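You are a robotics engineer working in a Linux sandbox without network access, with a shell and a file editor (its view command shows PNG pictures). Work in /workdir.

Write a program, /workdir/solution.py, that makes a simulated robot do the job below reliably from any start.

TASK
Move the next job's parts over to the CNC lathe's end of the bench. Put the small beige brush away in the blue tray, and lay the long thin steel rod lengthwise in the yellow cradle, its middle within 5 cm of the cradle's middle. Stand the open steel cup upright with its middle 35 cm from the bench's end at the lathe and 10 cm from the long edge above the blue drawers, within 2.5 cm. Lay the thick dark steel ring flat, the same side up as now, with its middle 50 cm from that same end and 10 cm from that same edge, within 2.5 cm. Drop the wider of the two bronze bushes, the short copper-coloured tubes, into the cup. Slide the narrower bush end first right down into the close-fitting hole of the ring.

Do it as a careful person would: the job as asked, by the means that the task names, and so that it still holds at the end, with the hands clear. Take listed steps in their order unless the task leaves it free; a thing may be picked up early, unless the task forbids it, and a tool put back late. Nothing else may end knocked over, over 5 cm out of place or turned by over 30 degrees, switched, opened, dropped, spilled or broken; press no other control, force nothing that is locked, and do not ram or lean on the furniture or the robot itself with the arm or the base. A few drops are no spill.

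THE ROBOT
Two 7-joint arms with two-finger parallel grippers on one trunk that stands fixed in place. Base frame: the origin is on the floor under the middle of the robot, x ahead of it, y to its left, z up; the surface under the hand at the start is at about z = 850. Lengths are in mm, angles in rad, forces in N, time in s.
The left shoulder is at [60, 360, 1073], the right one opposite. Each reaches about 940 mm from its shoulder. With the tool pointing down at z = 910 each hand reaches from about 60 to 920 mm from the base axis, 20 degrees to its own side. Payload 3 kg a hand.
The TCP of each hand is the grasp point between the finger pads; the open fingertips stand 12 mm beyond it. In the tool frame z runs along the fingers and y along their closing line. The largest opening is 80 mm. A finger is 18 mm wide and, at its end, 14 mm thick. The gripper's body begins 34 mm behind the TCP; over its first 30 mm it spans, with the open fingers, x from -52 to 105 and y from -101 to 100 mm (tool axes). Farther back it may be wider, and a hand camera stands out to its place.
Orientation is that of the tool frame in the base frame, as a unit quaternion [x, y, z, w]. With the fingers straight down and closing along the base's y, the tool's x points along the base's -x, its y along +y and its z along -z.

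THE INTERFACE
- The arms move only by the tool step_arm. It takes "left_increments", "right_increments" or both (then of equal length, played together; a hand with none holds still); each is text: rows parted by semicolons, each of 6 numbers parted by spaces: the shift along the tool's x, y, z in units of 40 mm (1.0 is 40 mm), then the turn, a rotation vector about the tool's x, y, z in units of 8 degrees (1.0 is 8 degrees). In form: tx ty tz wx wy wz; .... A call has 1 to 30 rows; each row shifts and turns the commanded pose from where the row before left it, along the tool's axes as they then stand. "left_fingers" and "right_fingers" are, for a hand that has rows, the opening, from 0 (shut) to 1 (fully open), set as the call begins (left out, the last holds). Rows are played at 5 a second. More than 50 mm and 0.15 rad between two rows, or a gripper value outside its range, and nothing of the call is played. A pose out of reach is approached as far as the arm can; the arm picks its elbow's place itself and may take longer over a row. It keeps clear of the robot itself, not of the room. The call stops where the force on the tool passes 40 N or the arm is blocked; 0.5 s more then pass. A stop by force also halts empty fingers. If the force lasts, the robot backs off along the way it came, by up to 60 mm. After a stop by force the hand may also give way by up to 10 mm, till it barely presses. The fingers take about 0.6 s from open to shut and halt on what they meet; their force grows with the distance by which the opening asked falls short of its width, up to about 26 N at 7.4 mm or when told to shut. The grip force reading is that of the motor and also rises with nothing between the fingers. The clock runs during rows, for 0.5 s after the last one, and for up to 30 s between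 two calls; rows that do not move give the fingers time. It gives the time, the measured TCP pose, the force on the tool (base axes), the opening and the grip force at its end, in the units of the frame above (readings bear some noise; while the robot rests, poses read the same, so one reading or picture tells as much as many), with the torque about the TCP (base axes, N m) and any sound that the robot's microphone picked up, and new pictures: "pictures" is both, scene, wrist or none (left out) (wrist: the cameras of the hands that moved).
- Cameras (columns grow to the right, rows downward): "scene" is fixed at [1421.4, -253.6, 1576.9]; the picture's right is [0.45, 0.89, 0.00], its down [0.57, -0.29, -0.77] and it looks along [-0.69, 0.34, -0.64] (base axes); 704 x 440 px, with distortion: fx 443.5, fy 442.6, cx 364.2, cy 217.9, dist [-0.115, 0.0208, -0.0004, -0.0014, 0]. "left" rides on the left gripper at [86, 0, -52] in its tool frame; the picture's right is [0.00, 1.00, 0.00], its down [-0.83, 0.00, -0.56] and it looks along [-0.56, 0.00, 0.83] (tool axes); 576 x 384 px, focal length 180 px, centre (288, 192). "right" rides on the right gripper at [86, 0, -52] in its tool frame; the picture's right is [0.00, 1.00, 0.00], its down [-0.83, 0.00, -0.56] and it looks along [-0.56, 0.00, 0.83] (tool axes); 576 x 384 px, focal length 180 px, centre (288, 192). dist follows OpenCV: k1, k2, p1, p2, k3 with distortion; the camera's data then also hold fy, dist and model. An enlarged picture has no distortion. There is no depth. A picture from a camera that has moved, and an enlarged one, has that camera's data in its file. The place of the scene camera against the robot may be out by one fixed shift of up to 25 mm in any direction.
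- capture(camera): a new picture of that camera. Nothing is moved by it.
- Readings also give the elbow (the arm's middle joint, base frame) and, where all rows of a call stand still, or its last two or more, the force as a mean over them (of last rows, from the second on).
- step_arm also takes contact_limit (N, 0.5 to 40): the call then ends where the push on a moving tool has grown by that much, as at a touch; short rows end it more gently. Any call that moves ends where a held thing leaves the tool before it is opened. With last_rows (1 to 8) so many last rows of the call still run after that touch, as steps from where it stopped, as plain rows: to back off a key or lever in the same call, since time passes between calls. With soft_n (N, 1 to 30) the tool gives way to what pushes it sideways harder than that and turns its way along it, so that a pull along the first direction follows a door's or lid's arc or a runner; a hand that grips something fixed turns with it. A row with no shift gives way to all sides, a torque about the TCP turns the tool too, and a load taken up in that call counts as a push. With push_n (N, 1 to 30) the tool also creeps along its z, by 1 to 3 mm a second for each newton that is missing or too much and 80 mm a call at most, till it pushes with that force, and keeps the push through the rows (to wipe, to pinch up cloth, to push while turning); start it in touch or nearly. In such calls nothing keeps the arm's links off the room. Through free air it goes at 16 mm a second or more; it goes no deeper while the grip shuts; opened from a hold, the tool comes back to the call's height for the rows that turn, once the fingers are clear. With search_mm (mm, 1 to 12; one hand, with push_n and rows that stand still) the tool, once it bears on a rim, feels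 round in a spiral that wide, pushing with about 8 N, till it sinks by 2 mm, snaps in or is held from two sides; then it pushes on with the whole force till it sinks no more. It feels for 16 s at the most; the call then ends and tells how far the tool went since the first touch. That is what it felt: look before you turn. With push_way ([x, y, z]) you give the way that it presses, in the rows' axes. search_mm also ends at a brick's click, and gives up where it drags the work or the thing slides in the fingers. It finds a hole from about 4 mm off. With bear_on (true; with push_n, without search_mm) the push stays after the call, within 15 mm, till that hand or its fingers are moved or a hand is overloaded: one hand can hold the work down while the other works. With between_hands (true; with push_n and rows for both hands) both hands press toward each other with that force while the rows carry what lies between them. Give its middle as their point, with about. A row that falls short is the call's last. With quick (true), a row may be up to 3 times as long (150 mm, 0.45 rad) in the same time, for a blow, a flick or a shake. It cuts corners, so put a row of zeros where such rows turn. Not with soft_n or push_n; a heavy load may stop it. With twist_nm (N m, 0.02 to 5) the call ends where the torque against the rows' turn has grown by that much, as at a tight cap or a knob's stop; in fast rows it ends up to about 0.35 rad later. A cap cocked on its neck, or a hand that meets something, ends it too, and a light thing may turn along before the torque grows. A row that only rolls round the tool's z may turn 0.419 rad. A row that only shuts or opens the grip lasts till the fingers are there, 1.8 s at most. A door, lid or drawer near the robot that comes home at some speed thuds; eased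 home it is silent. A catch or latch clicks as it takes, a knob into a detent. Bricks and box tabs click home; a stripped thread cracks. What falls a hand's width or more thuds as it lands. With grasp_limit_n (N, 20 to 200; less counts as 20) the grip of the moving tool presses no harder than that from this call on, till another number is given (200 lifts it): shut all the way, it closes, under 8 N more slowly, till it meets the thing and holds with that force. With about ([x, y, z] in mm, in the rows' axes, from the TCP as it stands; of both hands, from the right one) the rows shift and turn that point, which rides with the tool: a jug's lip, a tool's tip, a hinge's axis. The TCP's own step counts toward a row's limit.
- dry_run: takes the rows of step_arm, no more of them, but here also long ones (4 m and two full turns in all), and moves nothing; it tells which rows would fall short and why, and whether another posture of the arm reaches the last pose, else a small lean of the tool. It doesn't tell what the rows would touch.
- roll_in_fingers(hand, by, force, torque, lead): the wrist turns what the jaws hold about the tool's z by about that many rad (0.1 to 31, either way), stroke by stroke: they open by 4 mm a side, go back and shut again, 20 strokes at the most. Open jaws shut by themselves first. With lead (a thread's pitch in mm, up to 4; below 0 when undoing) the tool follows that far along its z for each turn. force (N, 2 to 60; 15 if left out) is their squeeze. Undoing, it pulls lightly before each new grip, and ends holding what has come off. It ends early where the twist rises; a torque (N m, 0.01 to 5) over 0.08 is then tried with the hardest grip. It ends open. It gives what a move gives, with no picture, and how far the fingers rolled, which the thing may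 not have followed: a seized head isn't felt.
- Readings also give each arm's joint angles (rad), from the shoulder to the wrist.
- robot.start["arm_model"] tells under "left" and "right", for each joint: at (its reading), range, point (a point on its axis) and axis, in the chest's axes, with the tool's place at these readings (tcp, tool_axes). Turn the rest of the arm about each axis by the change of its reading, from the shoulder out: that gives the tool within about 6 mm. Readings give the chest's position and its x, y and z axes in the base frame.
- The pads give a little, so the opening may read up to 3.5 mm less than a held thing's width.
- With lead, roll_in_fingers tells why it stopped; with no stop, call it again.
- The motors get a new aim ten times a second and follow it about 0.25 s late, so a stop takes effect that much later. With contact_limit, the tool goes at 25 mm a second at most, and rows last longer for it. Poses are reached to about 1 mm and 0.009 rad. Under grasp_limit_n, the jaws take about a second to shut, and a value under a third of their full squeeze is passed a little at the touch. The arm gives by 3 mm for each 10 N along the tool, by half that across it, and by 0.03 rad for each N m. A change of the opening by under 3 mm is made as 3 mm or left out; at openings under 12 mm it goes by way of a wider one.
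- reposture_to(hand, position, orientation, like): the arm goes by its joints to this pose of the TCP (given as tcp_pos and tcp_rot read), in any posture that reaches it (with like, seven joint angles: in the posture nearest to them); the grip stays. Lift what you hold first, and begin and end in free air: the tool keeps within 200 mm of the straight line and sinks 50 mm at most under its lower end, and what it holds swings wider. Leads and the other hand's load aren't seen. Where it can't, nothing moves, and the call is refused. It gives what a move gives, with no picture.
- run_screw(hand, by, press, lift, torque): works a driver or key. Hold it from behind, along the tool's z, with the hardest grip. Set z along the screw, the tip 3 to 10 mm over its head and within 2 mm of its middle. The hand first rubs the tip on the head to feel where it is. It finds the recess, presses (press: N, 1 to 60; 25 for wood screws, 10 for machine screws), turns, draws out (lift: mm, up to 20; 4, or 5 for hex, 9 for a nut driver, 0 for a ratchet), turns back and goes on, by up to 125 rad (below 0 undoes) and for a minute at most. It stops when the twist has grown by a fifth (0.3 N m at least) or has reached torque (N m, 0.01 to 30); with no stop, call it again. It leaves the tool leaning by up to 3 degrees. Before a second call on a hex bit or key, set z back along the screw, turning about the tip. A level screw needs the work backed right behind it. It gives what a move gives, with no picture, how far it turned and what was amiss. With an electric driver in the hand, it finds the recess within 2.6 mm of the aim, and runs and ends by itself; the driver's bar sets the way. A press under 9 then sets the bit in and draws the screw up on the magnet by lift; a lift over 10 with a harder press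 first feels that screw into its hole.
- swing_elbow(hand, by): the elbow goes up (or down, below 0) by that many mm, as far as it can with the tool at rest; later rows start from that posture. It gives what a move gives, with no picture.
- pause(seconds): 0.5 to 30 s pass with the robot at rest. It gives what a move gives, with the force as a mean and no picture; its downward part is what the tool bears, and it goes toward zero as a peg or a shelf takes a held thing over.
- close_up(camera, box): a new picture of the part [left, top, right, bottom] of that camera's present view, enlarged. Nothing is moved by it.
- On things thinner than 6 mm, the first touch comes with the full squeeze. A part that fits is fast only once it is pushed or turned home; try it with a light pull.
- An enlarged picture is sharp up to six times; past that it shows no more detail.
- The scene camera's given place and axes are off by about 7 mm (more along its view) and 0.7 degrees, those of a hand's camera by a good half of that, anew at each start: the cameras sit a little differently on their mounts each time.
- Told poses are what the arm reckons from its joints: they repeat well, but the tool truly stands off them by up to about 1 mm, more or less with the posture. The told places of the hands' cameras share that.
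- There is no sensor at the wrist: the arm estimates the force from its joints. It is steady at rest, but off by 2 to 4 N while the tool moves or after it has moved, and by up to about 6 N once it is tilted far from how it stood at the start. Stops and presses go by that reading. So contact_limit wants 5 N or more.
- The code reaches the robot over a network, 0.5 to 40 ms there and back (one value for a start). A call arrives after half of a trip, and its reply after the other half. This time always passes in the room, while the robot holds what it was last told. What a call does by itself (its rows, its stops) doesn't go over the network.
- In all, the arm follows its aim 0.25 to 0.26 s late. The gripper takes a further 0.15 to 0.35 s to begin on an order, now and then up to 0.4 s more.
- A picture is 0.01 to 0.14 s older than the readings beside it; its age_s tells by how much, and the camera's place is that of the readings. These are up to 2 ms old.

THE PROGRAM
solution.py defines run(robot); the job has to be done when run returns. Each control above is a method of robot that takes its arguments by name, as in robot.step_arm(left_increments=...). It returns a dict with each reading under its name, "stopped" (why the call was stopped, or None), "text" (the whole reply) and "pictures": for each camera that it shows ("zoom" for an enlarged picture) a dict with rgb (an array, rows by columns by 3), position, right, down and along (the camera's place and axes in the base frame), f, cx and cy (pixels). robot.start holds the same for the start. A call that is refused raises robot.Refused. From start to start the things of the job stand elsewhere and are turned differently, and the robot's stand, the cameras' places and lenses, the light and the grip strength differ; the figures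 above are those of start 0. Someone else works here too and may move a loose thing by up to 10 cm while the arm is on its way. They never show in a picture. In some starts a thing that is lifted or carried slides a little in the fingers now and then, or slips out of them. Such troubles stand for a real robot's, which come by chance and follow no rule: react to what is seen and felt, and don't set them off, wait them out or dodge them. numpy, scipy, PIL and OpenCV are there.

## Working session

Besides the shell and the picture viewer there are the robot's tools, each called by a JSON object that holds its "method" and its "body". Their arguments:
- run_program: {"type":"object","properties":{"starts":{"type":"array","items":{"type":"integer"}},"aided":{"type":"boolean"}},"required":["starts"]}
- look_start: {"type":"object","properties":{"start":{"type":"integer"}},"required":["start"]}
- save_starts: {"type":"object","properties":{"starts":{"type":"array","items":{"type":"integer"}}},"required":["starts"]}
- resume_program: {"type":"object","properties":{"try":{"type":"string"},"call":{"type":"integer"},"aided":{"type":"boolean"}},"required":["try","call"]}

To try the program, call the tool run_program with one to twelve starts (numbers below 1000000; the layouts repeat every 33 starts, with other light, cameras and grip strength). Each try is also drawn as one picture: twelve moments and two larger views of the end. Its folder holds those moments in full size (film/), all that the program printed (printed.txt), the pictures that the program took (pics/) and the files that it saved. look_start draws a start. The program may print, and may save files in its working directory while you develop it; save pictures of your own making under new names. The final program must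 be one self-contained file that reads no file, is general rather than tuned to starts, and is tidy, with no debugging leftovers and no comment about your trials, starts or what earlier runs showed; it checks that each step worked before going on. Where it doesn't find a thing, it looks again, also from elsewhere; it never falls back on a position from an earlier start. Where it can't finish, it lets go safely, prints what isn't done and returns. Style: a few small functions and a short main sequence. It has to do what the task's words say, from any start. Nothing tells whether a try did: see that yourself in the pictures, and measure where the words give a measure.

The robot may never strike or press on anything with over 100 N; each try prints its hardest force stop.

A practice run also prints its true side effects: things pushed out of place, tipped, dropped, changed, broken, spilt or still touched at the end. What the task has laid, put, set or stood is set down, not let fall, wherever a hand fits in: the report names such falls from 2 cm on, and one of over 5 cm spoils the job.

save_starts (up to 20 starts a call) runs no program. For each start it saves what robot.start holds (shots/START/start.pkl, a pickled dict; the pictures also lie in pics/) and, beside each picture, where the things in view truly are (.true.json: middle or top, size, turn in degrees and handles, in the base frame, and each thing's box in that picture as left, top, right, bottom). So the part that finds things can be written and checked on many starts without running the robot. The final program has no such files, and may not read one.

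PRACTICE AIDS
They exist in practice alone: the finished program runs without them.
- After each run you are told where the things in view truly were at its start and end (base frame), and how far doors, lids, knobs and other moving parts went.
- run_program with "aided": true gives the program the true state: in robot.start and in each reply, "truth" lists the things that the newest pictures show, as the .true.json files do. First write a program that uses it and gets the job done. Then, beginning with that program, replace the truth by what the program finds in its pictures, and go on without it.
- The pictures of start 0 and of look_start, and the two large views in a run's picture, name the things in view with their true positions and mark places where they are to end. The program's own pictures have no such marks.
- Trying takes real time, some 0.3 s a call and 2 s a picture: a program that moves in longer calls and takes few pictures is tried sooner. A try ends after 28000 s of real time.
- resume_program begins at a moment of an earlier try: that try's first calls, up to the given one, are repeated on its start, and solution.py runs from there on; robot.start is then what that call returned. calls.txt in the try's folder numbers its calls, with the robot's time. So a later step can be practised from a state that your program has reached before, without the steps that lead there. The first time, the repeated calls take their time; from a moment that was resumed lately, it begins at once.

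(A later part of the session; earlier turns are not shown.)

{"method": "run_program", "body": {"starts": [59,248,250,89,60,273]}}

```text
start 59: the program ran to its end; ended at 442 s after 194 calls; force stops 0; side effects: none; picture: runs/052_start59/film.png
truly, at the start (base frame, mm): small hand brush middle [790.0, -150.0, 877.0], turned 0.0 degrees; bush tray top [938.0, 263.0, 854.0], turned -29.0 degrees; long drift middle [685.0, 399.0, 858.0], turned 4.0 degrees; yellow cradle seat top [790.0, -150.0, 877.0], turned -90.0 degrees; steel housing middle [673.0, 72.0, 880.0], turned -174.0 degrees; bench front strip top [645.0, 150.0, 850.0], turned -90.0 degrees; ring gauge middle [570.0, 217.0, 862.0], turned 143.0 degrees; large bronze bush middle [774.0, 213.0, 867.0], turned -149.0 degrees; small bronze bush middle [660.0, 335.0, 867.0], turned -68.0 degrees; ring gauge bore top [570.0, 217.0, 850.0], turned 143.0 degrees; yellow cradle middle [790.0, -150.0, 881.0], turned -90.0 degrees; work light switch middle [610.0, -557.0, 1208.0], turned to 30.0 degrees (shut -30.0, open 30.0); chuck button middle [700.0, -562.0, 1078.0], slid to -0.0 (shut 0.0, open 4.0); turret index button middle [600.0, -562.0, 1078.0], slid to -0.0 (shut 0.0, open 4.0); right bench drawer middle [697.0, -167.0, 734.0], slid to 0.0 (shut 0.0, open 400.0); cycle stop button middle [800.0, -562.0, 1078.0], slid to -0.0 (shut 0.0, open 4.0)
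truly, at the end (base frame, mm): small hand brush middle [932.0, 257.0, 871.0], turned -41.0 degrees; bush tray top [938.0, 263.0, 854.0], turned -29.0 degrees; long drift middle [789.0, -157.0, 868.0], turned -90.0 degrees; yellow cradle seat top [790.0, -150.0, 877.0], turned -90.0 degrees; steel housing middle [621.0, -199.0, 880.0], turned 126.0 degrees; bench front strip top [645.0, 150.0, 850.0], turned -90.0 degrees; ring gauge middle [622.0, -46.0, 862.0], turned 143.0 degrees; large bronze bush middle [620.0, -198.0, 875.0], turned -179.0 degrees; small bronze bush middle [622.0, -46.0, 867.0], turned -71.0 degrees; ring gauge bore top [622.0, -46.0, 850.0], turned 143.0 degrees; lube button middle [400.0, -562.0, 1078.0], slid to -0.0 (shut 0.0, open 4.0); lathe emergency stop middle [440.0, -545.0, 1205.0], slid to 0.0 (shut 0.0, open 7.0); spindle jog button middle [500.0, -562.0, 1078.0], slid to -0.0 (shut 0.0, open 4.0); turret index button middle [600.0, -562.0, 1078.0], slid to -0.0 (shut 0.0, open 4.0); work light switch middle [610.0, -557.0, 1208.0], turned to 30.0 degrees (shut -30.0, open 30.0); chuck button middle [700.0, -562.0, 1078.0], slid to -0.0 (shut 0.0, open 4.0)
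truly, parts that move: work light switch turns from -30 (shut) to 30 (open) degrees: 30 at the start, 30 to 30 on the way, 30 at the end; chuck button slides from 0 (shut) to 4 (open) mm: -0 at the start, -0 to -0 on the way, -0 at the end; turret index button slides from 0 (shut) to 4 (open) mm: -0 at the start, -0 to -0 on the way, -0 at the end; right bench drawer slides from 0 (shut) to 400 (open) mm: 0 at the start, 0 to 0 on the way, 0 at the end; cycle stop button slides from 0 (shut) to 4 (open) mm: -0 at the start, -0 to -0 on the way, -0 at the end; spindle jog button slides from 0 (shut) to 4 (open) mm: -0 at the start, -0 to -0 on the way, -0 at the end; lube button slides from 0 (shut) to 4 (open) mm: -0 at the start, -0 to -0 on the way, -0 at the end; lathe emergency stop slides from 0 (shut) to 7 (open) mm: 0 at the start, 0 to 0 on the way, 0 at the end
Trying again, as the narrow bush was lost on the way.

start 248: the program ran to its end; ended at 518 s after 227 calls; force stops 0; side effects: none; picture: runs/052_start248/film.png
truly, at the start (base frame, mm): small hand brush middle [790.0, -200.0, 877.0], turned 0.0 degrees; bush tray top [872.0, 276.0, 854.0], turned -129.0 degrees; long drift middle [579.0, 423.0, 858.0], turned 126.0 degrees; yellow cradle seat top [790.0, -200.0, 877.0], turned -90.0 degrees; steel housing middle [564.0, 16.0, 880.0], turned 133.0 degrees; bench front strip top [645.0, 100.0, 850.0], turned -90.0 degrees; ring gauge middle [754.0, 43.0, 862.0], turned 65.0 degrees; large bronze bush middle [721.0, 139.0, 867.0], turned -99.0 degrees; small bronze bush middle [645.0, 176.0, 867.0], turned 150.0 degrees; ring gauge bore top [754.0, 43.0, 850.0], turned 65.0 degrees; yellow cradle middle [790.0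, -200.0, 881.0], turned -90.0 degrees
truly, at the end (base frame, mm): small hand brush middle [860.0, 262.0, 871.0], turned -177.0 degrees; bush tray top [872.0, 276.0, 854.0], turned -129.0 degrees; long drift middle [791.0, -195.0, 868.0], turned 90.0 degrees; yellow cradle seat top [790.0, -200.0, 877.0], turned -90.0 degrees; steel housing middle [622.0, -248.0, 880.0], turned 119.0 degrees; bench front strip top [645.0, 100.0, 850.0], turned -90.0 degrees; ring gauge middle [616.0, -100.0, 862.0], turned 72.0 degrees; large bronze bush middle [623.0, -247.0, 875.0], turned -159.0 degrees; small bronze bush middle [616.0, -100.0, 867.0], turned 108.0 degrees; ring gauge bore top [616.0, -100.0, 850.0], turned 72.0 degrees; lube button middle [400.0, -612.0, 1078.0], slid to -0.0 (shut 0.0, open 4.0); lathe emergency stop middle [440.0, -595.0, 1205.0], slid to 0.0 (shut 0.0, open 7.0); spindle jog button middle [500.0, -612.0, 1078.0], slid to -0.0 (shut 0.0, open 4.0); turret index button middle [600.0, -612.0, 1078.0], slid to -0.0 (shut 0.0, open 4.0); work light switch middle [610.0, -607.0, 1208.0], turned to 30.0 degrees (shut -30.0, open 30.0); chuck button middle [700.0, -612.0, 1078.0], slid to -0.0 (shut 0.0, open 4.0)
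truly, parts that move: chuck button slides from 0 (shut) to 4 (open) mm: -0 at the start, -0 to -0 on the way, -0 at the end; cycle stop button slides from 0 (shut) to 4 (open) mm: -0 at the start, -0 to -0 on the way, -0 at the end; right bench drawer slides from 0 (shut) to 400 (open) mm: 0 at the start, 0 to 0 on the way, 0 at the end; speed dial turns from -50 (shut) to 50 (open) degrees: 0 at the start, 0 to 0 on the way, 0 at the end; cycle start button slides from 0 (shut) to 4 (open) mm: -0 at the start, -0 to -0 on the way, -0 at the end; left bench drawer slides from 0 (shut) to 400 (open) mm: 0 at the start, 0 to 0 on the way, 0 at the end; kitchen scale tare button slides from 0 (shut) to 2 (open) mm: -0 at the start, -0 to -0 on the way, -0 at the end; mode dial turns from -30 (shut) to 30 (open) degrees: 30 at the start, 30 to 30 on the way, 30 at the end
Trying again, as the ring was lost on the way.
Trying again, as the narrow bush was lost on the way.

start 250: the program ran to its end; ended at 494 s after 217 calls; force stops 0; side effects: none; picture: runs/052_start250/film.png
truly, at the start (base frame, mm): small hand brush middle [840.0, -200.0, 877.0], turned 0.0 degrees; bush tray top [925.0, 263.0, 854.0], turned 164.0 degrees; long drift middle [763.0, 480.0, 858.0], turned 17.0 degrees; yellow cradle seat top [840.0, -200.0, 877.0], turned -90.0 degrees; steel housing middle [652.0, 76.0, 880.0], turned -128.0 degrees; bench front strip top [695.0, 100.0, 850.0], turned -90.0 degrees; ring gauge middle [639.0, -64.0, 862.0], turned -62.0 degrees; large bronze bush middle [694.0, 170.0, 867.0], turned -152.0 degrees; small bronze bush middle [608.0, 327.0, 867.0], turned 77.0 degrees; ring gauge bore top [639.0, -64.0, 850.0],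 turned -62.0 degrees; lathe emergency stop middle [490.0, -595.0, 1205.0], slid to 0.0 (shut 0.0, open 7.0); spindle jog button middle [550.0, -612.0, 1078.0], slid to -0.0 (shut 0.0, open 4.0); lube button middle [450.0, -612.0, 1078.0], slid to -0.0 (shut 0.0, open 4.0); work light switch middle [660.0, -607.0, 1208.0], turned to 30.0 degrees (shut -30.0, open 30.0)
truly, at the end (base frame, mm): small hand brush middle [926.0, 262.0, 871.0], turned 175.0 degrees; bush tray top [925.0, 263.0, 854.0], turned 164.0 degrees; long drift middle [840.0, -196.0, 868.0], turned 90.0 degrees; yellow cradle seat top [839.0, -200.0, 877.0], turned -90.0 degrees; steel housing middle [671.0, -246.0, 880.0], turned -143.0 degrees; bench front strip top [695.0, 100.0, 850.0], turned -90.0 degrees; ring gauge middle [674.0, -91.0, 862.0], turned -63.0 degrees; large bronze bush middle [670.0, -245.0, 875.0], turned 148.0 degrees; small bronze bush middle [674.0, -91.0, 867.0], turned 63.0 degrees; ring gauge bore top [674.0, -91.0, 850.0], turned -63.0 degrees; lube button middle [450.0, -612.0, 1078.0], slid to -0.0 (shut 0.0, open 4.0); lathe emergency stop middle [490.0, -595.0, 1205.0], slid to 0.0 (shut 0.0, open 7.0); spindle jog button middle [550.0, -612.0, 1078.0], slid to -0.0 (shut 0.0, open 4.0); turret index button middle [650.0, -612.0, 1078.0], slid to -0.0 (shut 0.0, open 4.0); work light switch middle [660.0, -607.0, 1208.0], turned to 30.0 degrees (shut -30.0, open 30.0)
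truly, parts that move: lathe emergency stop slides from 0 (shut) to 7 (open) mm: 0 at the start, 0 to 0 on the way, 0 at the end; spindle jog button slides from 0 (shut) to 4 (open) mm: -0 at the start, -0 to -0 on the way, -0 at the end; lube button slides from 0 (shut) to 4 (open) mm: -0 at the start, -0 to -0 on the way, -0 at the end; work light switch turns from -30 (shut) to 30 (open) degrees: 30 at the start, 30 to 30 on the way, 30 at the end; turret index button slides from 0 (shut) to 4 (open) mm: -0 at the start, -0 to -0 on the way, -0 at the end; chuck button slides from 0 (shut) to 4 (open) mm: -0 at the start, -0 to -0 on the way, -0 at the end; right bench drawer slides from 0 (shut) to 400 (open) mm: 0 at the start, 0 to 0 on the way, 0 at the end; kitchen scale tare button slides from 0 (shut) to 2 (open) mm: -0 at the start, -0 to -0 on the way, -0 at the end
Trying again, as the brush was lost on the way.

start 89: the program ran to its end; ended at 510 s after 229 calls; force stops 0; side effects: none; picture: runs/052_start89/film.png
truly, at the start (base frame, mm): small hand brush middle [790.0, -200.0, 877.0], turned 0.0 degrees; bush tray top [853.0, 163.0, 854.0], turned 76.0 degrees; long drift middle [610.0, 393.0, 858.0], turned -23.0 degrees; yellow cradle seat top [790.0, -200.0, 877.0], turned -90.0 degrees; steel housing middle [560.0, -63.0, 880.0], turned -25.0 degrees; bench front strip top [645.0, 100.0, 850.0], turned -90.0 degrees; ring gauge middle [706.0, 78.0, 862.0], turned -91.0 degrees; large bronze bush middle [641.0, 212.0, 867.0], turned 16.0 degrees; small bronze bush middle [625.0, 66.0, 867.0], turned -65.0 degrees; ring gauge bore top [706.0, 78.0, 850.0], turned -91.0 degrees; blue bush tray middle [853.0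, 163.0, 865.0], turned 76.0 degrees; left bench drawer middle [697.0, 417.0, 734.0], slid to 0.0 (shut 0.0, open 400.0); kitchen scale tare button middle [804.0, 595.0, 869.0], slid to -0.0 (shut 0.0, open 2.0); lathe emergency stop middle [440.0, -595.0, 1205.0], slid to 0.0 (shut 0.0, open 7.0)
truly, at the end (base frame, mm): small hand brush middle [856.0, 161.0, 871.0], turned -8.0 degrees; bush tray top [853.0, 163.0, 854.0], turned 76.0 degrees; long drift middle [788.0, -203.0, 868.0], turned -90.0 degrees; yellow cradle seat top [790.0, -200.0, 877.0], turned -90.0 degrees; steel housing middle [620.0, -248.0, 880.0], turned -40.0 degrees; bench front strip top [645.0, 100.0, 850.0], turned -90.0 degrees; ring gauge middle [615.0, -96.0, 862.0], turned -98.0 degrees; large bronze bush middle [619.0, -248.0, 875.0], turned -66.0 degrees; small bronze bush middle [615.0, -96.0, 867.0], turned -58.0 degrees; ring gauge bore top [615.0, -96.0, 850.0], turned -98.0 degrees; lube button middle [400.0, -612.0, 1078.0], slid to -0.0 (shut 0.0, open 4.0); lathe emergency stop middle [440.0, -595.0, 1205.0], slid to 0.0 (shut 0.0, open 7.0); spindle jog button middle [500.0, -612.0, 1078.0], slid to -0.0 (shut 0.0, open 4.0); turret index button middle [600.0, -612.0, 1078.0], slid to -0.0 (shut 0.0, open 4.0); work light switch middle [610.0, -607.0, 1208.0], turned to 30.0 degrees (shut -30.0, open 30.0); chuck button middle [700.0, -612.0, 1078.0], slid to -0.0 (shut 0.0, open 4.0)
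truly, parts that move: left bench drawer slides from 0 (shut) to 400 (open) mm: 0 at the start, 0 to 0 on the way, 0 at the end; kitchen scale tare button slides from 0 (shut) to 2 (open) mm: -0 at the start, -0 to -0 on the way, -0 at the end; lathe emergency stop slides from 0 (shut) to 7 (open) mm: 0 at the start, 0 to 0 on the way, 0 at the end; turret index button slides from 0 (shut) to 4 (open) mm: -0 at the start, -0 to -0 on the way, -0 at the end; chuck button slides from 0 (shut) to 4 (open) mm: -0 at the start, -0 to -0 on the way, -0 at the end; work light switch turns from -30 (shut) to 30 (open) degrees: 30 at the start, 30 to 30 on the way, 30 at the end; spindle jog button slides from 0 (shut) to 4 (open) mm: -0 at the start, -0 to -0 on the way, -0 at the end; cycle stop button slides from 0 (shut) to 4 (open) mm: -0 at the start, -0 to -0 on the way, -0 at the end
Trying again, as the ring was lost on the way.
Trying again, as the ring was lost on the way.

start 60: the program ran to its end; ended at 437 s after 188 calls; force stops 0; side effects: none; picture: runs/052_start60/film.png
truly, at the start (base frame, mm): small hand brush middle [790.0, -150.0, 877.0], turned 0.0 degrees; bush tray top [884.0, 151.0, 854.0], turned -86.0 degrees; long drift middle [619.0, 534.0, 858.0], turned 35.0 degrees; yellow cradle seat top [790.0, -150.0, 877.0], turned -90.0 degrees; steel housing middle [553.0, 94.0, 880.0], turned 116.0 degrees; bench front strip top [645.0, 150.0, 850.0], turned -90.0 degrees; ring gauge middle [691.0, 103.0, 862.0], turned 2.0 degrees; large bronze bush middle [632.0, 256.0, 867.0], turned -50.0 degrees; small bronze bush middle [546.0, 350.0, 867.0], turned 35.0 degrees; ring gauge bore top [691.0, 103.0, 850.0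], turned 2.0 degrees; yellow cradle middle [790.0, -150.0, 881.0], turned -90.0 degrees; turret index button middle [600.0, -562.0, 1078.0], slid to -0.0 (shut 0.0, open 4.0); lathe emergency stop middle [440.0, -545.0, 1205.0], slid to 0.0 (shut 0.0, open 7.0); spindle jog button middle [500.0, -562.0, 1078.0], slid to -0.0 (shut 0.0, open 4.0); chuck button middle [700.0, -562.0, 1078.0], slid to -0.0 (shut 0.0, open 4.0); lube button middle [400.0, -562.0, 1078.0], slid to -0.0 (shut 0.0, open 4.0)
truly, at the end (base frame, mm): small hand brush middle [892.0, 167.0, 871.0], turned -62.0 degrees; bush tray top [884.0, 151.0, 854.0], turned -86.0 degrees; long drift middle [790.0, -157.0, 868.0], turned -90.0 degrees; yellow cradle seat top [790.0, -150.0, 877.0], turned -90.0 degrees; steel housing middle [622.0, -199.0, 880.0], turned 95.0 degrees; bench front strip top [645.0, 150.0, 850.0], turned -90.0 degrees; ring gauge middle [622.0, -45.0, 862.0], turned 2.0 degrees; large bronze bush middle [621.0, -199.0, 875.0], turned -124.0 degrees; small bronze bush middle [622.0, -45.0, 867.0], turned 21.0 degrees; ring gauge bore top [622.0, -45.0, 850.0], turned 2.0 degrees; lube button middle [400.0, -562.0, 1078.0], slid to -0.0 (shut 0.0, open 4.0); lathe emergency stop middle [440.0, -545.0, 1205.0], slid to 0.0 (shut 0.0, open 7.0); spindle jog button middle [500.0, -562.0, 1078.0], slid to -0.0 (shut 0.0, open 4.0); turret index button middle [600.0, -562.0, 1078.0], slid to -0.0 (shut 0.0, open 4.0); chuck button middle [700.0, -562.0, 1078.0], slid to -0.0 (shut 0.0, open 4.0)
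truly, parts that move: turret index button slides from 0 (shut) to 4 (open) mm: -0 at the start, -0 to -0 on the way, -0 at the end; lathe emergency stop slides from 0 (shut) to 7 (open) mm: 0 at the start, 0 to 0 on the way, 0 at the end; spindle jog button slides from 0 (shut) to 4 (open) mm: -0 at the start, -0 to -0 on the way, -0 at the end; chuck button slides from 0 (shut) to 4 (open) mm: -0 at the start, -0 to -0 on the way, -0 at the end; lube button slides from 0 (shut) to 4 (open) mm: -0 at the start, -0 to -0 on the way, -0 at the end; cycle stop button slides from 0 (shut) to 4 (open) mm: -0 at the start, -0 to -0 on the way, -0 at the end; kitchen scale tare button slides from 0 (shut) to 2 (open) mm: -0 at the start, -0 to -0 on the way, -0 at the end; left bench drawer slides from 0 (shut) to 400 (open) mm: 0 at the start, 0 to 0 on the way, 0 at the end

start 273: the program ran to its end; ended at 578 s after 253 calls; force stops 0; side effects: none; picture: runs/052_start273/film.png
truly, at the start (base frame, mm): small hand brush middle [790.0, -200.0, 877.0], turned 0.0 degrees; bush tray top [957.0, 199.0, 854.0], turned -106.0 degrees; long drift middle [592.0, 391.0, 858.0], turned 119.0 degrees; yellow cradle seat top [790.0, -200.0, 877.0], turned -90.0 degrees; steel housing middle [565.0, -93.0, 880.0], turned 168.0 degrees; bench front strip top [645.0, 100.0, 850.0], turned -90.0 degrees; ring gauge middle [684.0, 49.0, 862.0], turned -163.0 degrees; large bronze bush middle [699.0, 214.0, 867.0], turned 97.0 degrees; small bronze bush middle [603.0, 188.0, 867.0], turned 50.0 degrees; ring gauge bore top [684.0, 49.0, 850.0], turned -163.0 degrees; lathe emergency stop middle [440.0, -595.0, 1205.0], slid to 0.0 (shut 0.0, open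 7.0); work light switch middle [610.0, -607.0, 1208.0], turned to 30.0 degrees (shut -30.0, open 30.0); spindle jog button middle [500.0, -612.0, 1078.0], slid to -0.0 (shut 0.0, open 4.0); turret index button middle [600.0, -612.0, 1078.0], slid to -0.0 (shut 0.0, open 4.0); lube button middle [400.0, -612.0, 1078.0], slid to -0.0 (shut 0.0, open 4.0); chuck button middle [700.0, -612.0, 1078.0], slid to -0.0 (shut 0.0, open 4.0)
truly, at the end (base frame, mm): small hand brush middle [961.0, 198.0, 871.0], turned 170.0 degrees; bush tray top [957.0, 199.0, 854.0], turned -106.0 degrees; long drift middle [791.0, -191.0, 868.0], turned 90.0 degrees; yellow cradle seat top [790.0, -200.0, 877.0], turned -90.0 degrees; steel housing middle [621.0, -247.0, 880.0], turned 151.0 degrees; bench front strip top [645.0, 100.0, 850.0], turned -90.0 degrees; ring gauge middle [618.0, -99.0, 862.0], turned 168.0 degrees; large bronze bush middle [622.0, -246.0, 875.0], turned 89.0 degrees; small bronze bush middle [618.0, -99.0, 867.0], turned 5.0 degrees; ring gauge bore top [618.0, -99.0, 850.0], turned 168.0 degrees; lube button middle [400.0, -612.0, 1078.0], slid to -0.0 (shut 0.0, open 4.0); lathe emergency stop middle [440.0, -595.0, 1205.0], slid to 0.0 (shut 0.0, open 7.0); spindle jog button middle [500.0, -612.0, 1078.0], slid to -0.0 (shut 0.0, open 4.0); turret index button middle [600.0, -612.0, 1078.0], slid to -0.0 (shut 0.0, open 4.0); work light switch middle [610.0, -607.0, 1208.0], turned to 30.0 degrees (shut -30.0, open 30.0); main switch middle [440.0, -609.0, 1408.0], turned to 45.0 degrees (shut -45.0, open 45.0)
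truly, parts that move: lathe emergency stop slides from 0 (shut) to 7 (open) mm: 0 at the start, 0 to 0 on the way, 0 at the end; work light switch turns from -30 (shut) to 30 (open) degrees: 30 at the start, 30 to 30 on the way, 30 at the end; spindle jog button slides from 0 (shut) to 4 (open) mm: -0 at the start, -0 to -0 on the way, -0 at the end; turret index button slides from 0 (shut) to 4 (open) mm: -0 at the start, -0 to -0 on the way, -0 at the end; lube button slides from 0 (shut) to 4 (open) mm: -0 at the start, -0 to -0 on the way, -0 at the end; chuck button slides from 0 (shut) to 4 (open) mm: -0 at the start, -0 to -0 on the way, -0 at the end; right bench drawer slides from 0 (shut) to 400 (open) mm: 0 at the start, 0 to 0 on the way, 0 at the end; main switch turns from -45 (shut) to 45 (open) degrees: 45 at the start, 45 to 45 on the way, 45 at the end
Trying again, as the brush is not between the fingers.
Trying again, as the wide bush was lost on the way.
```

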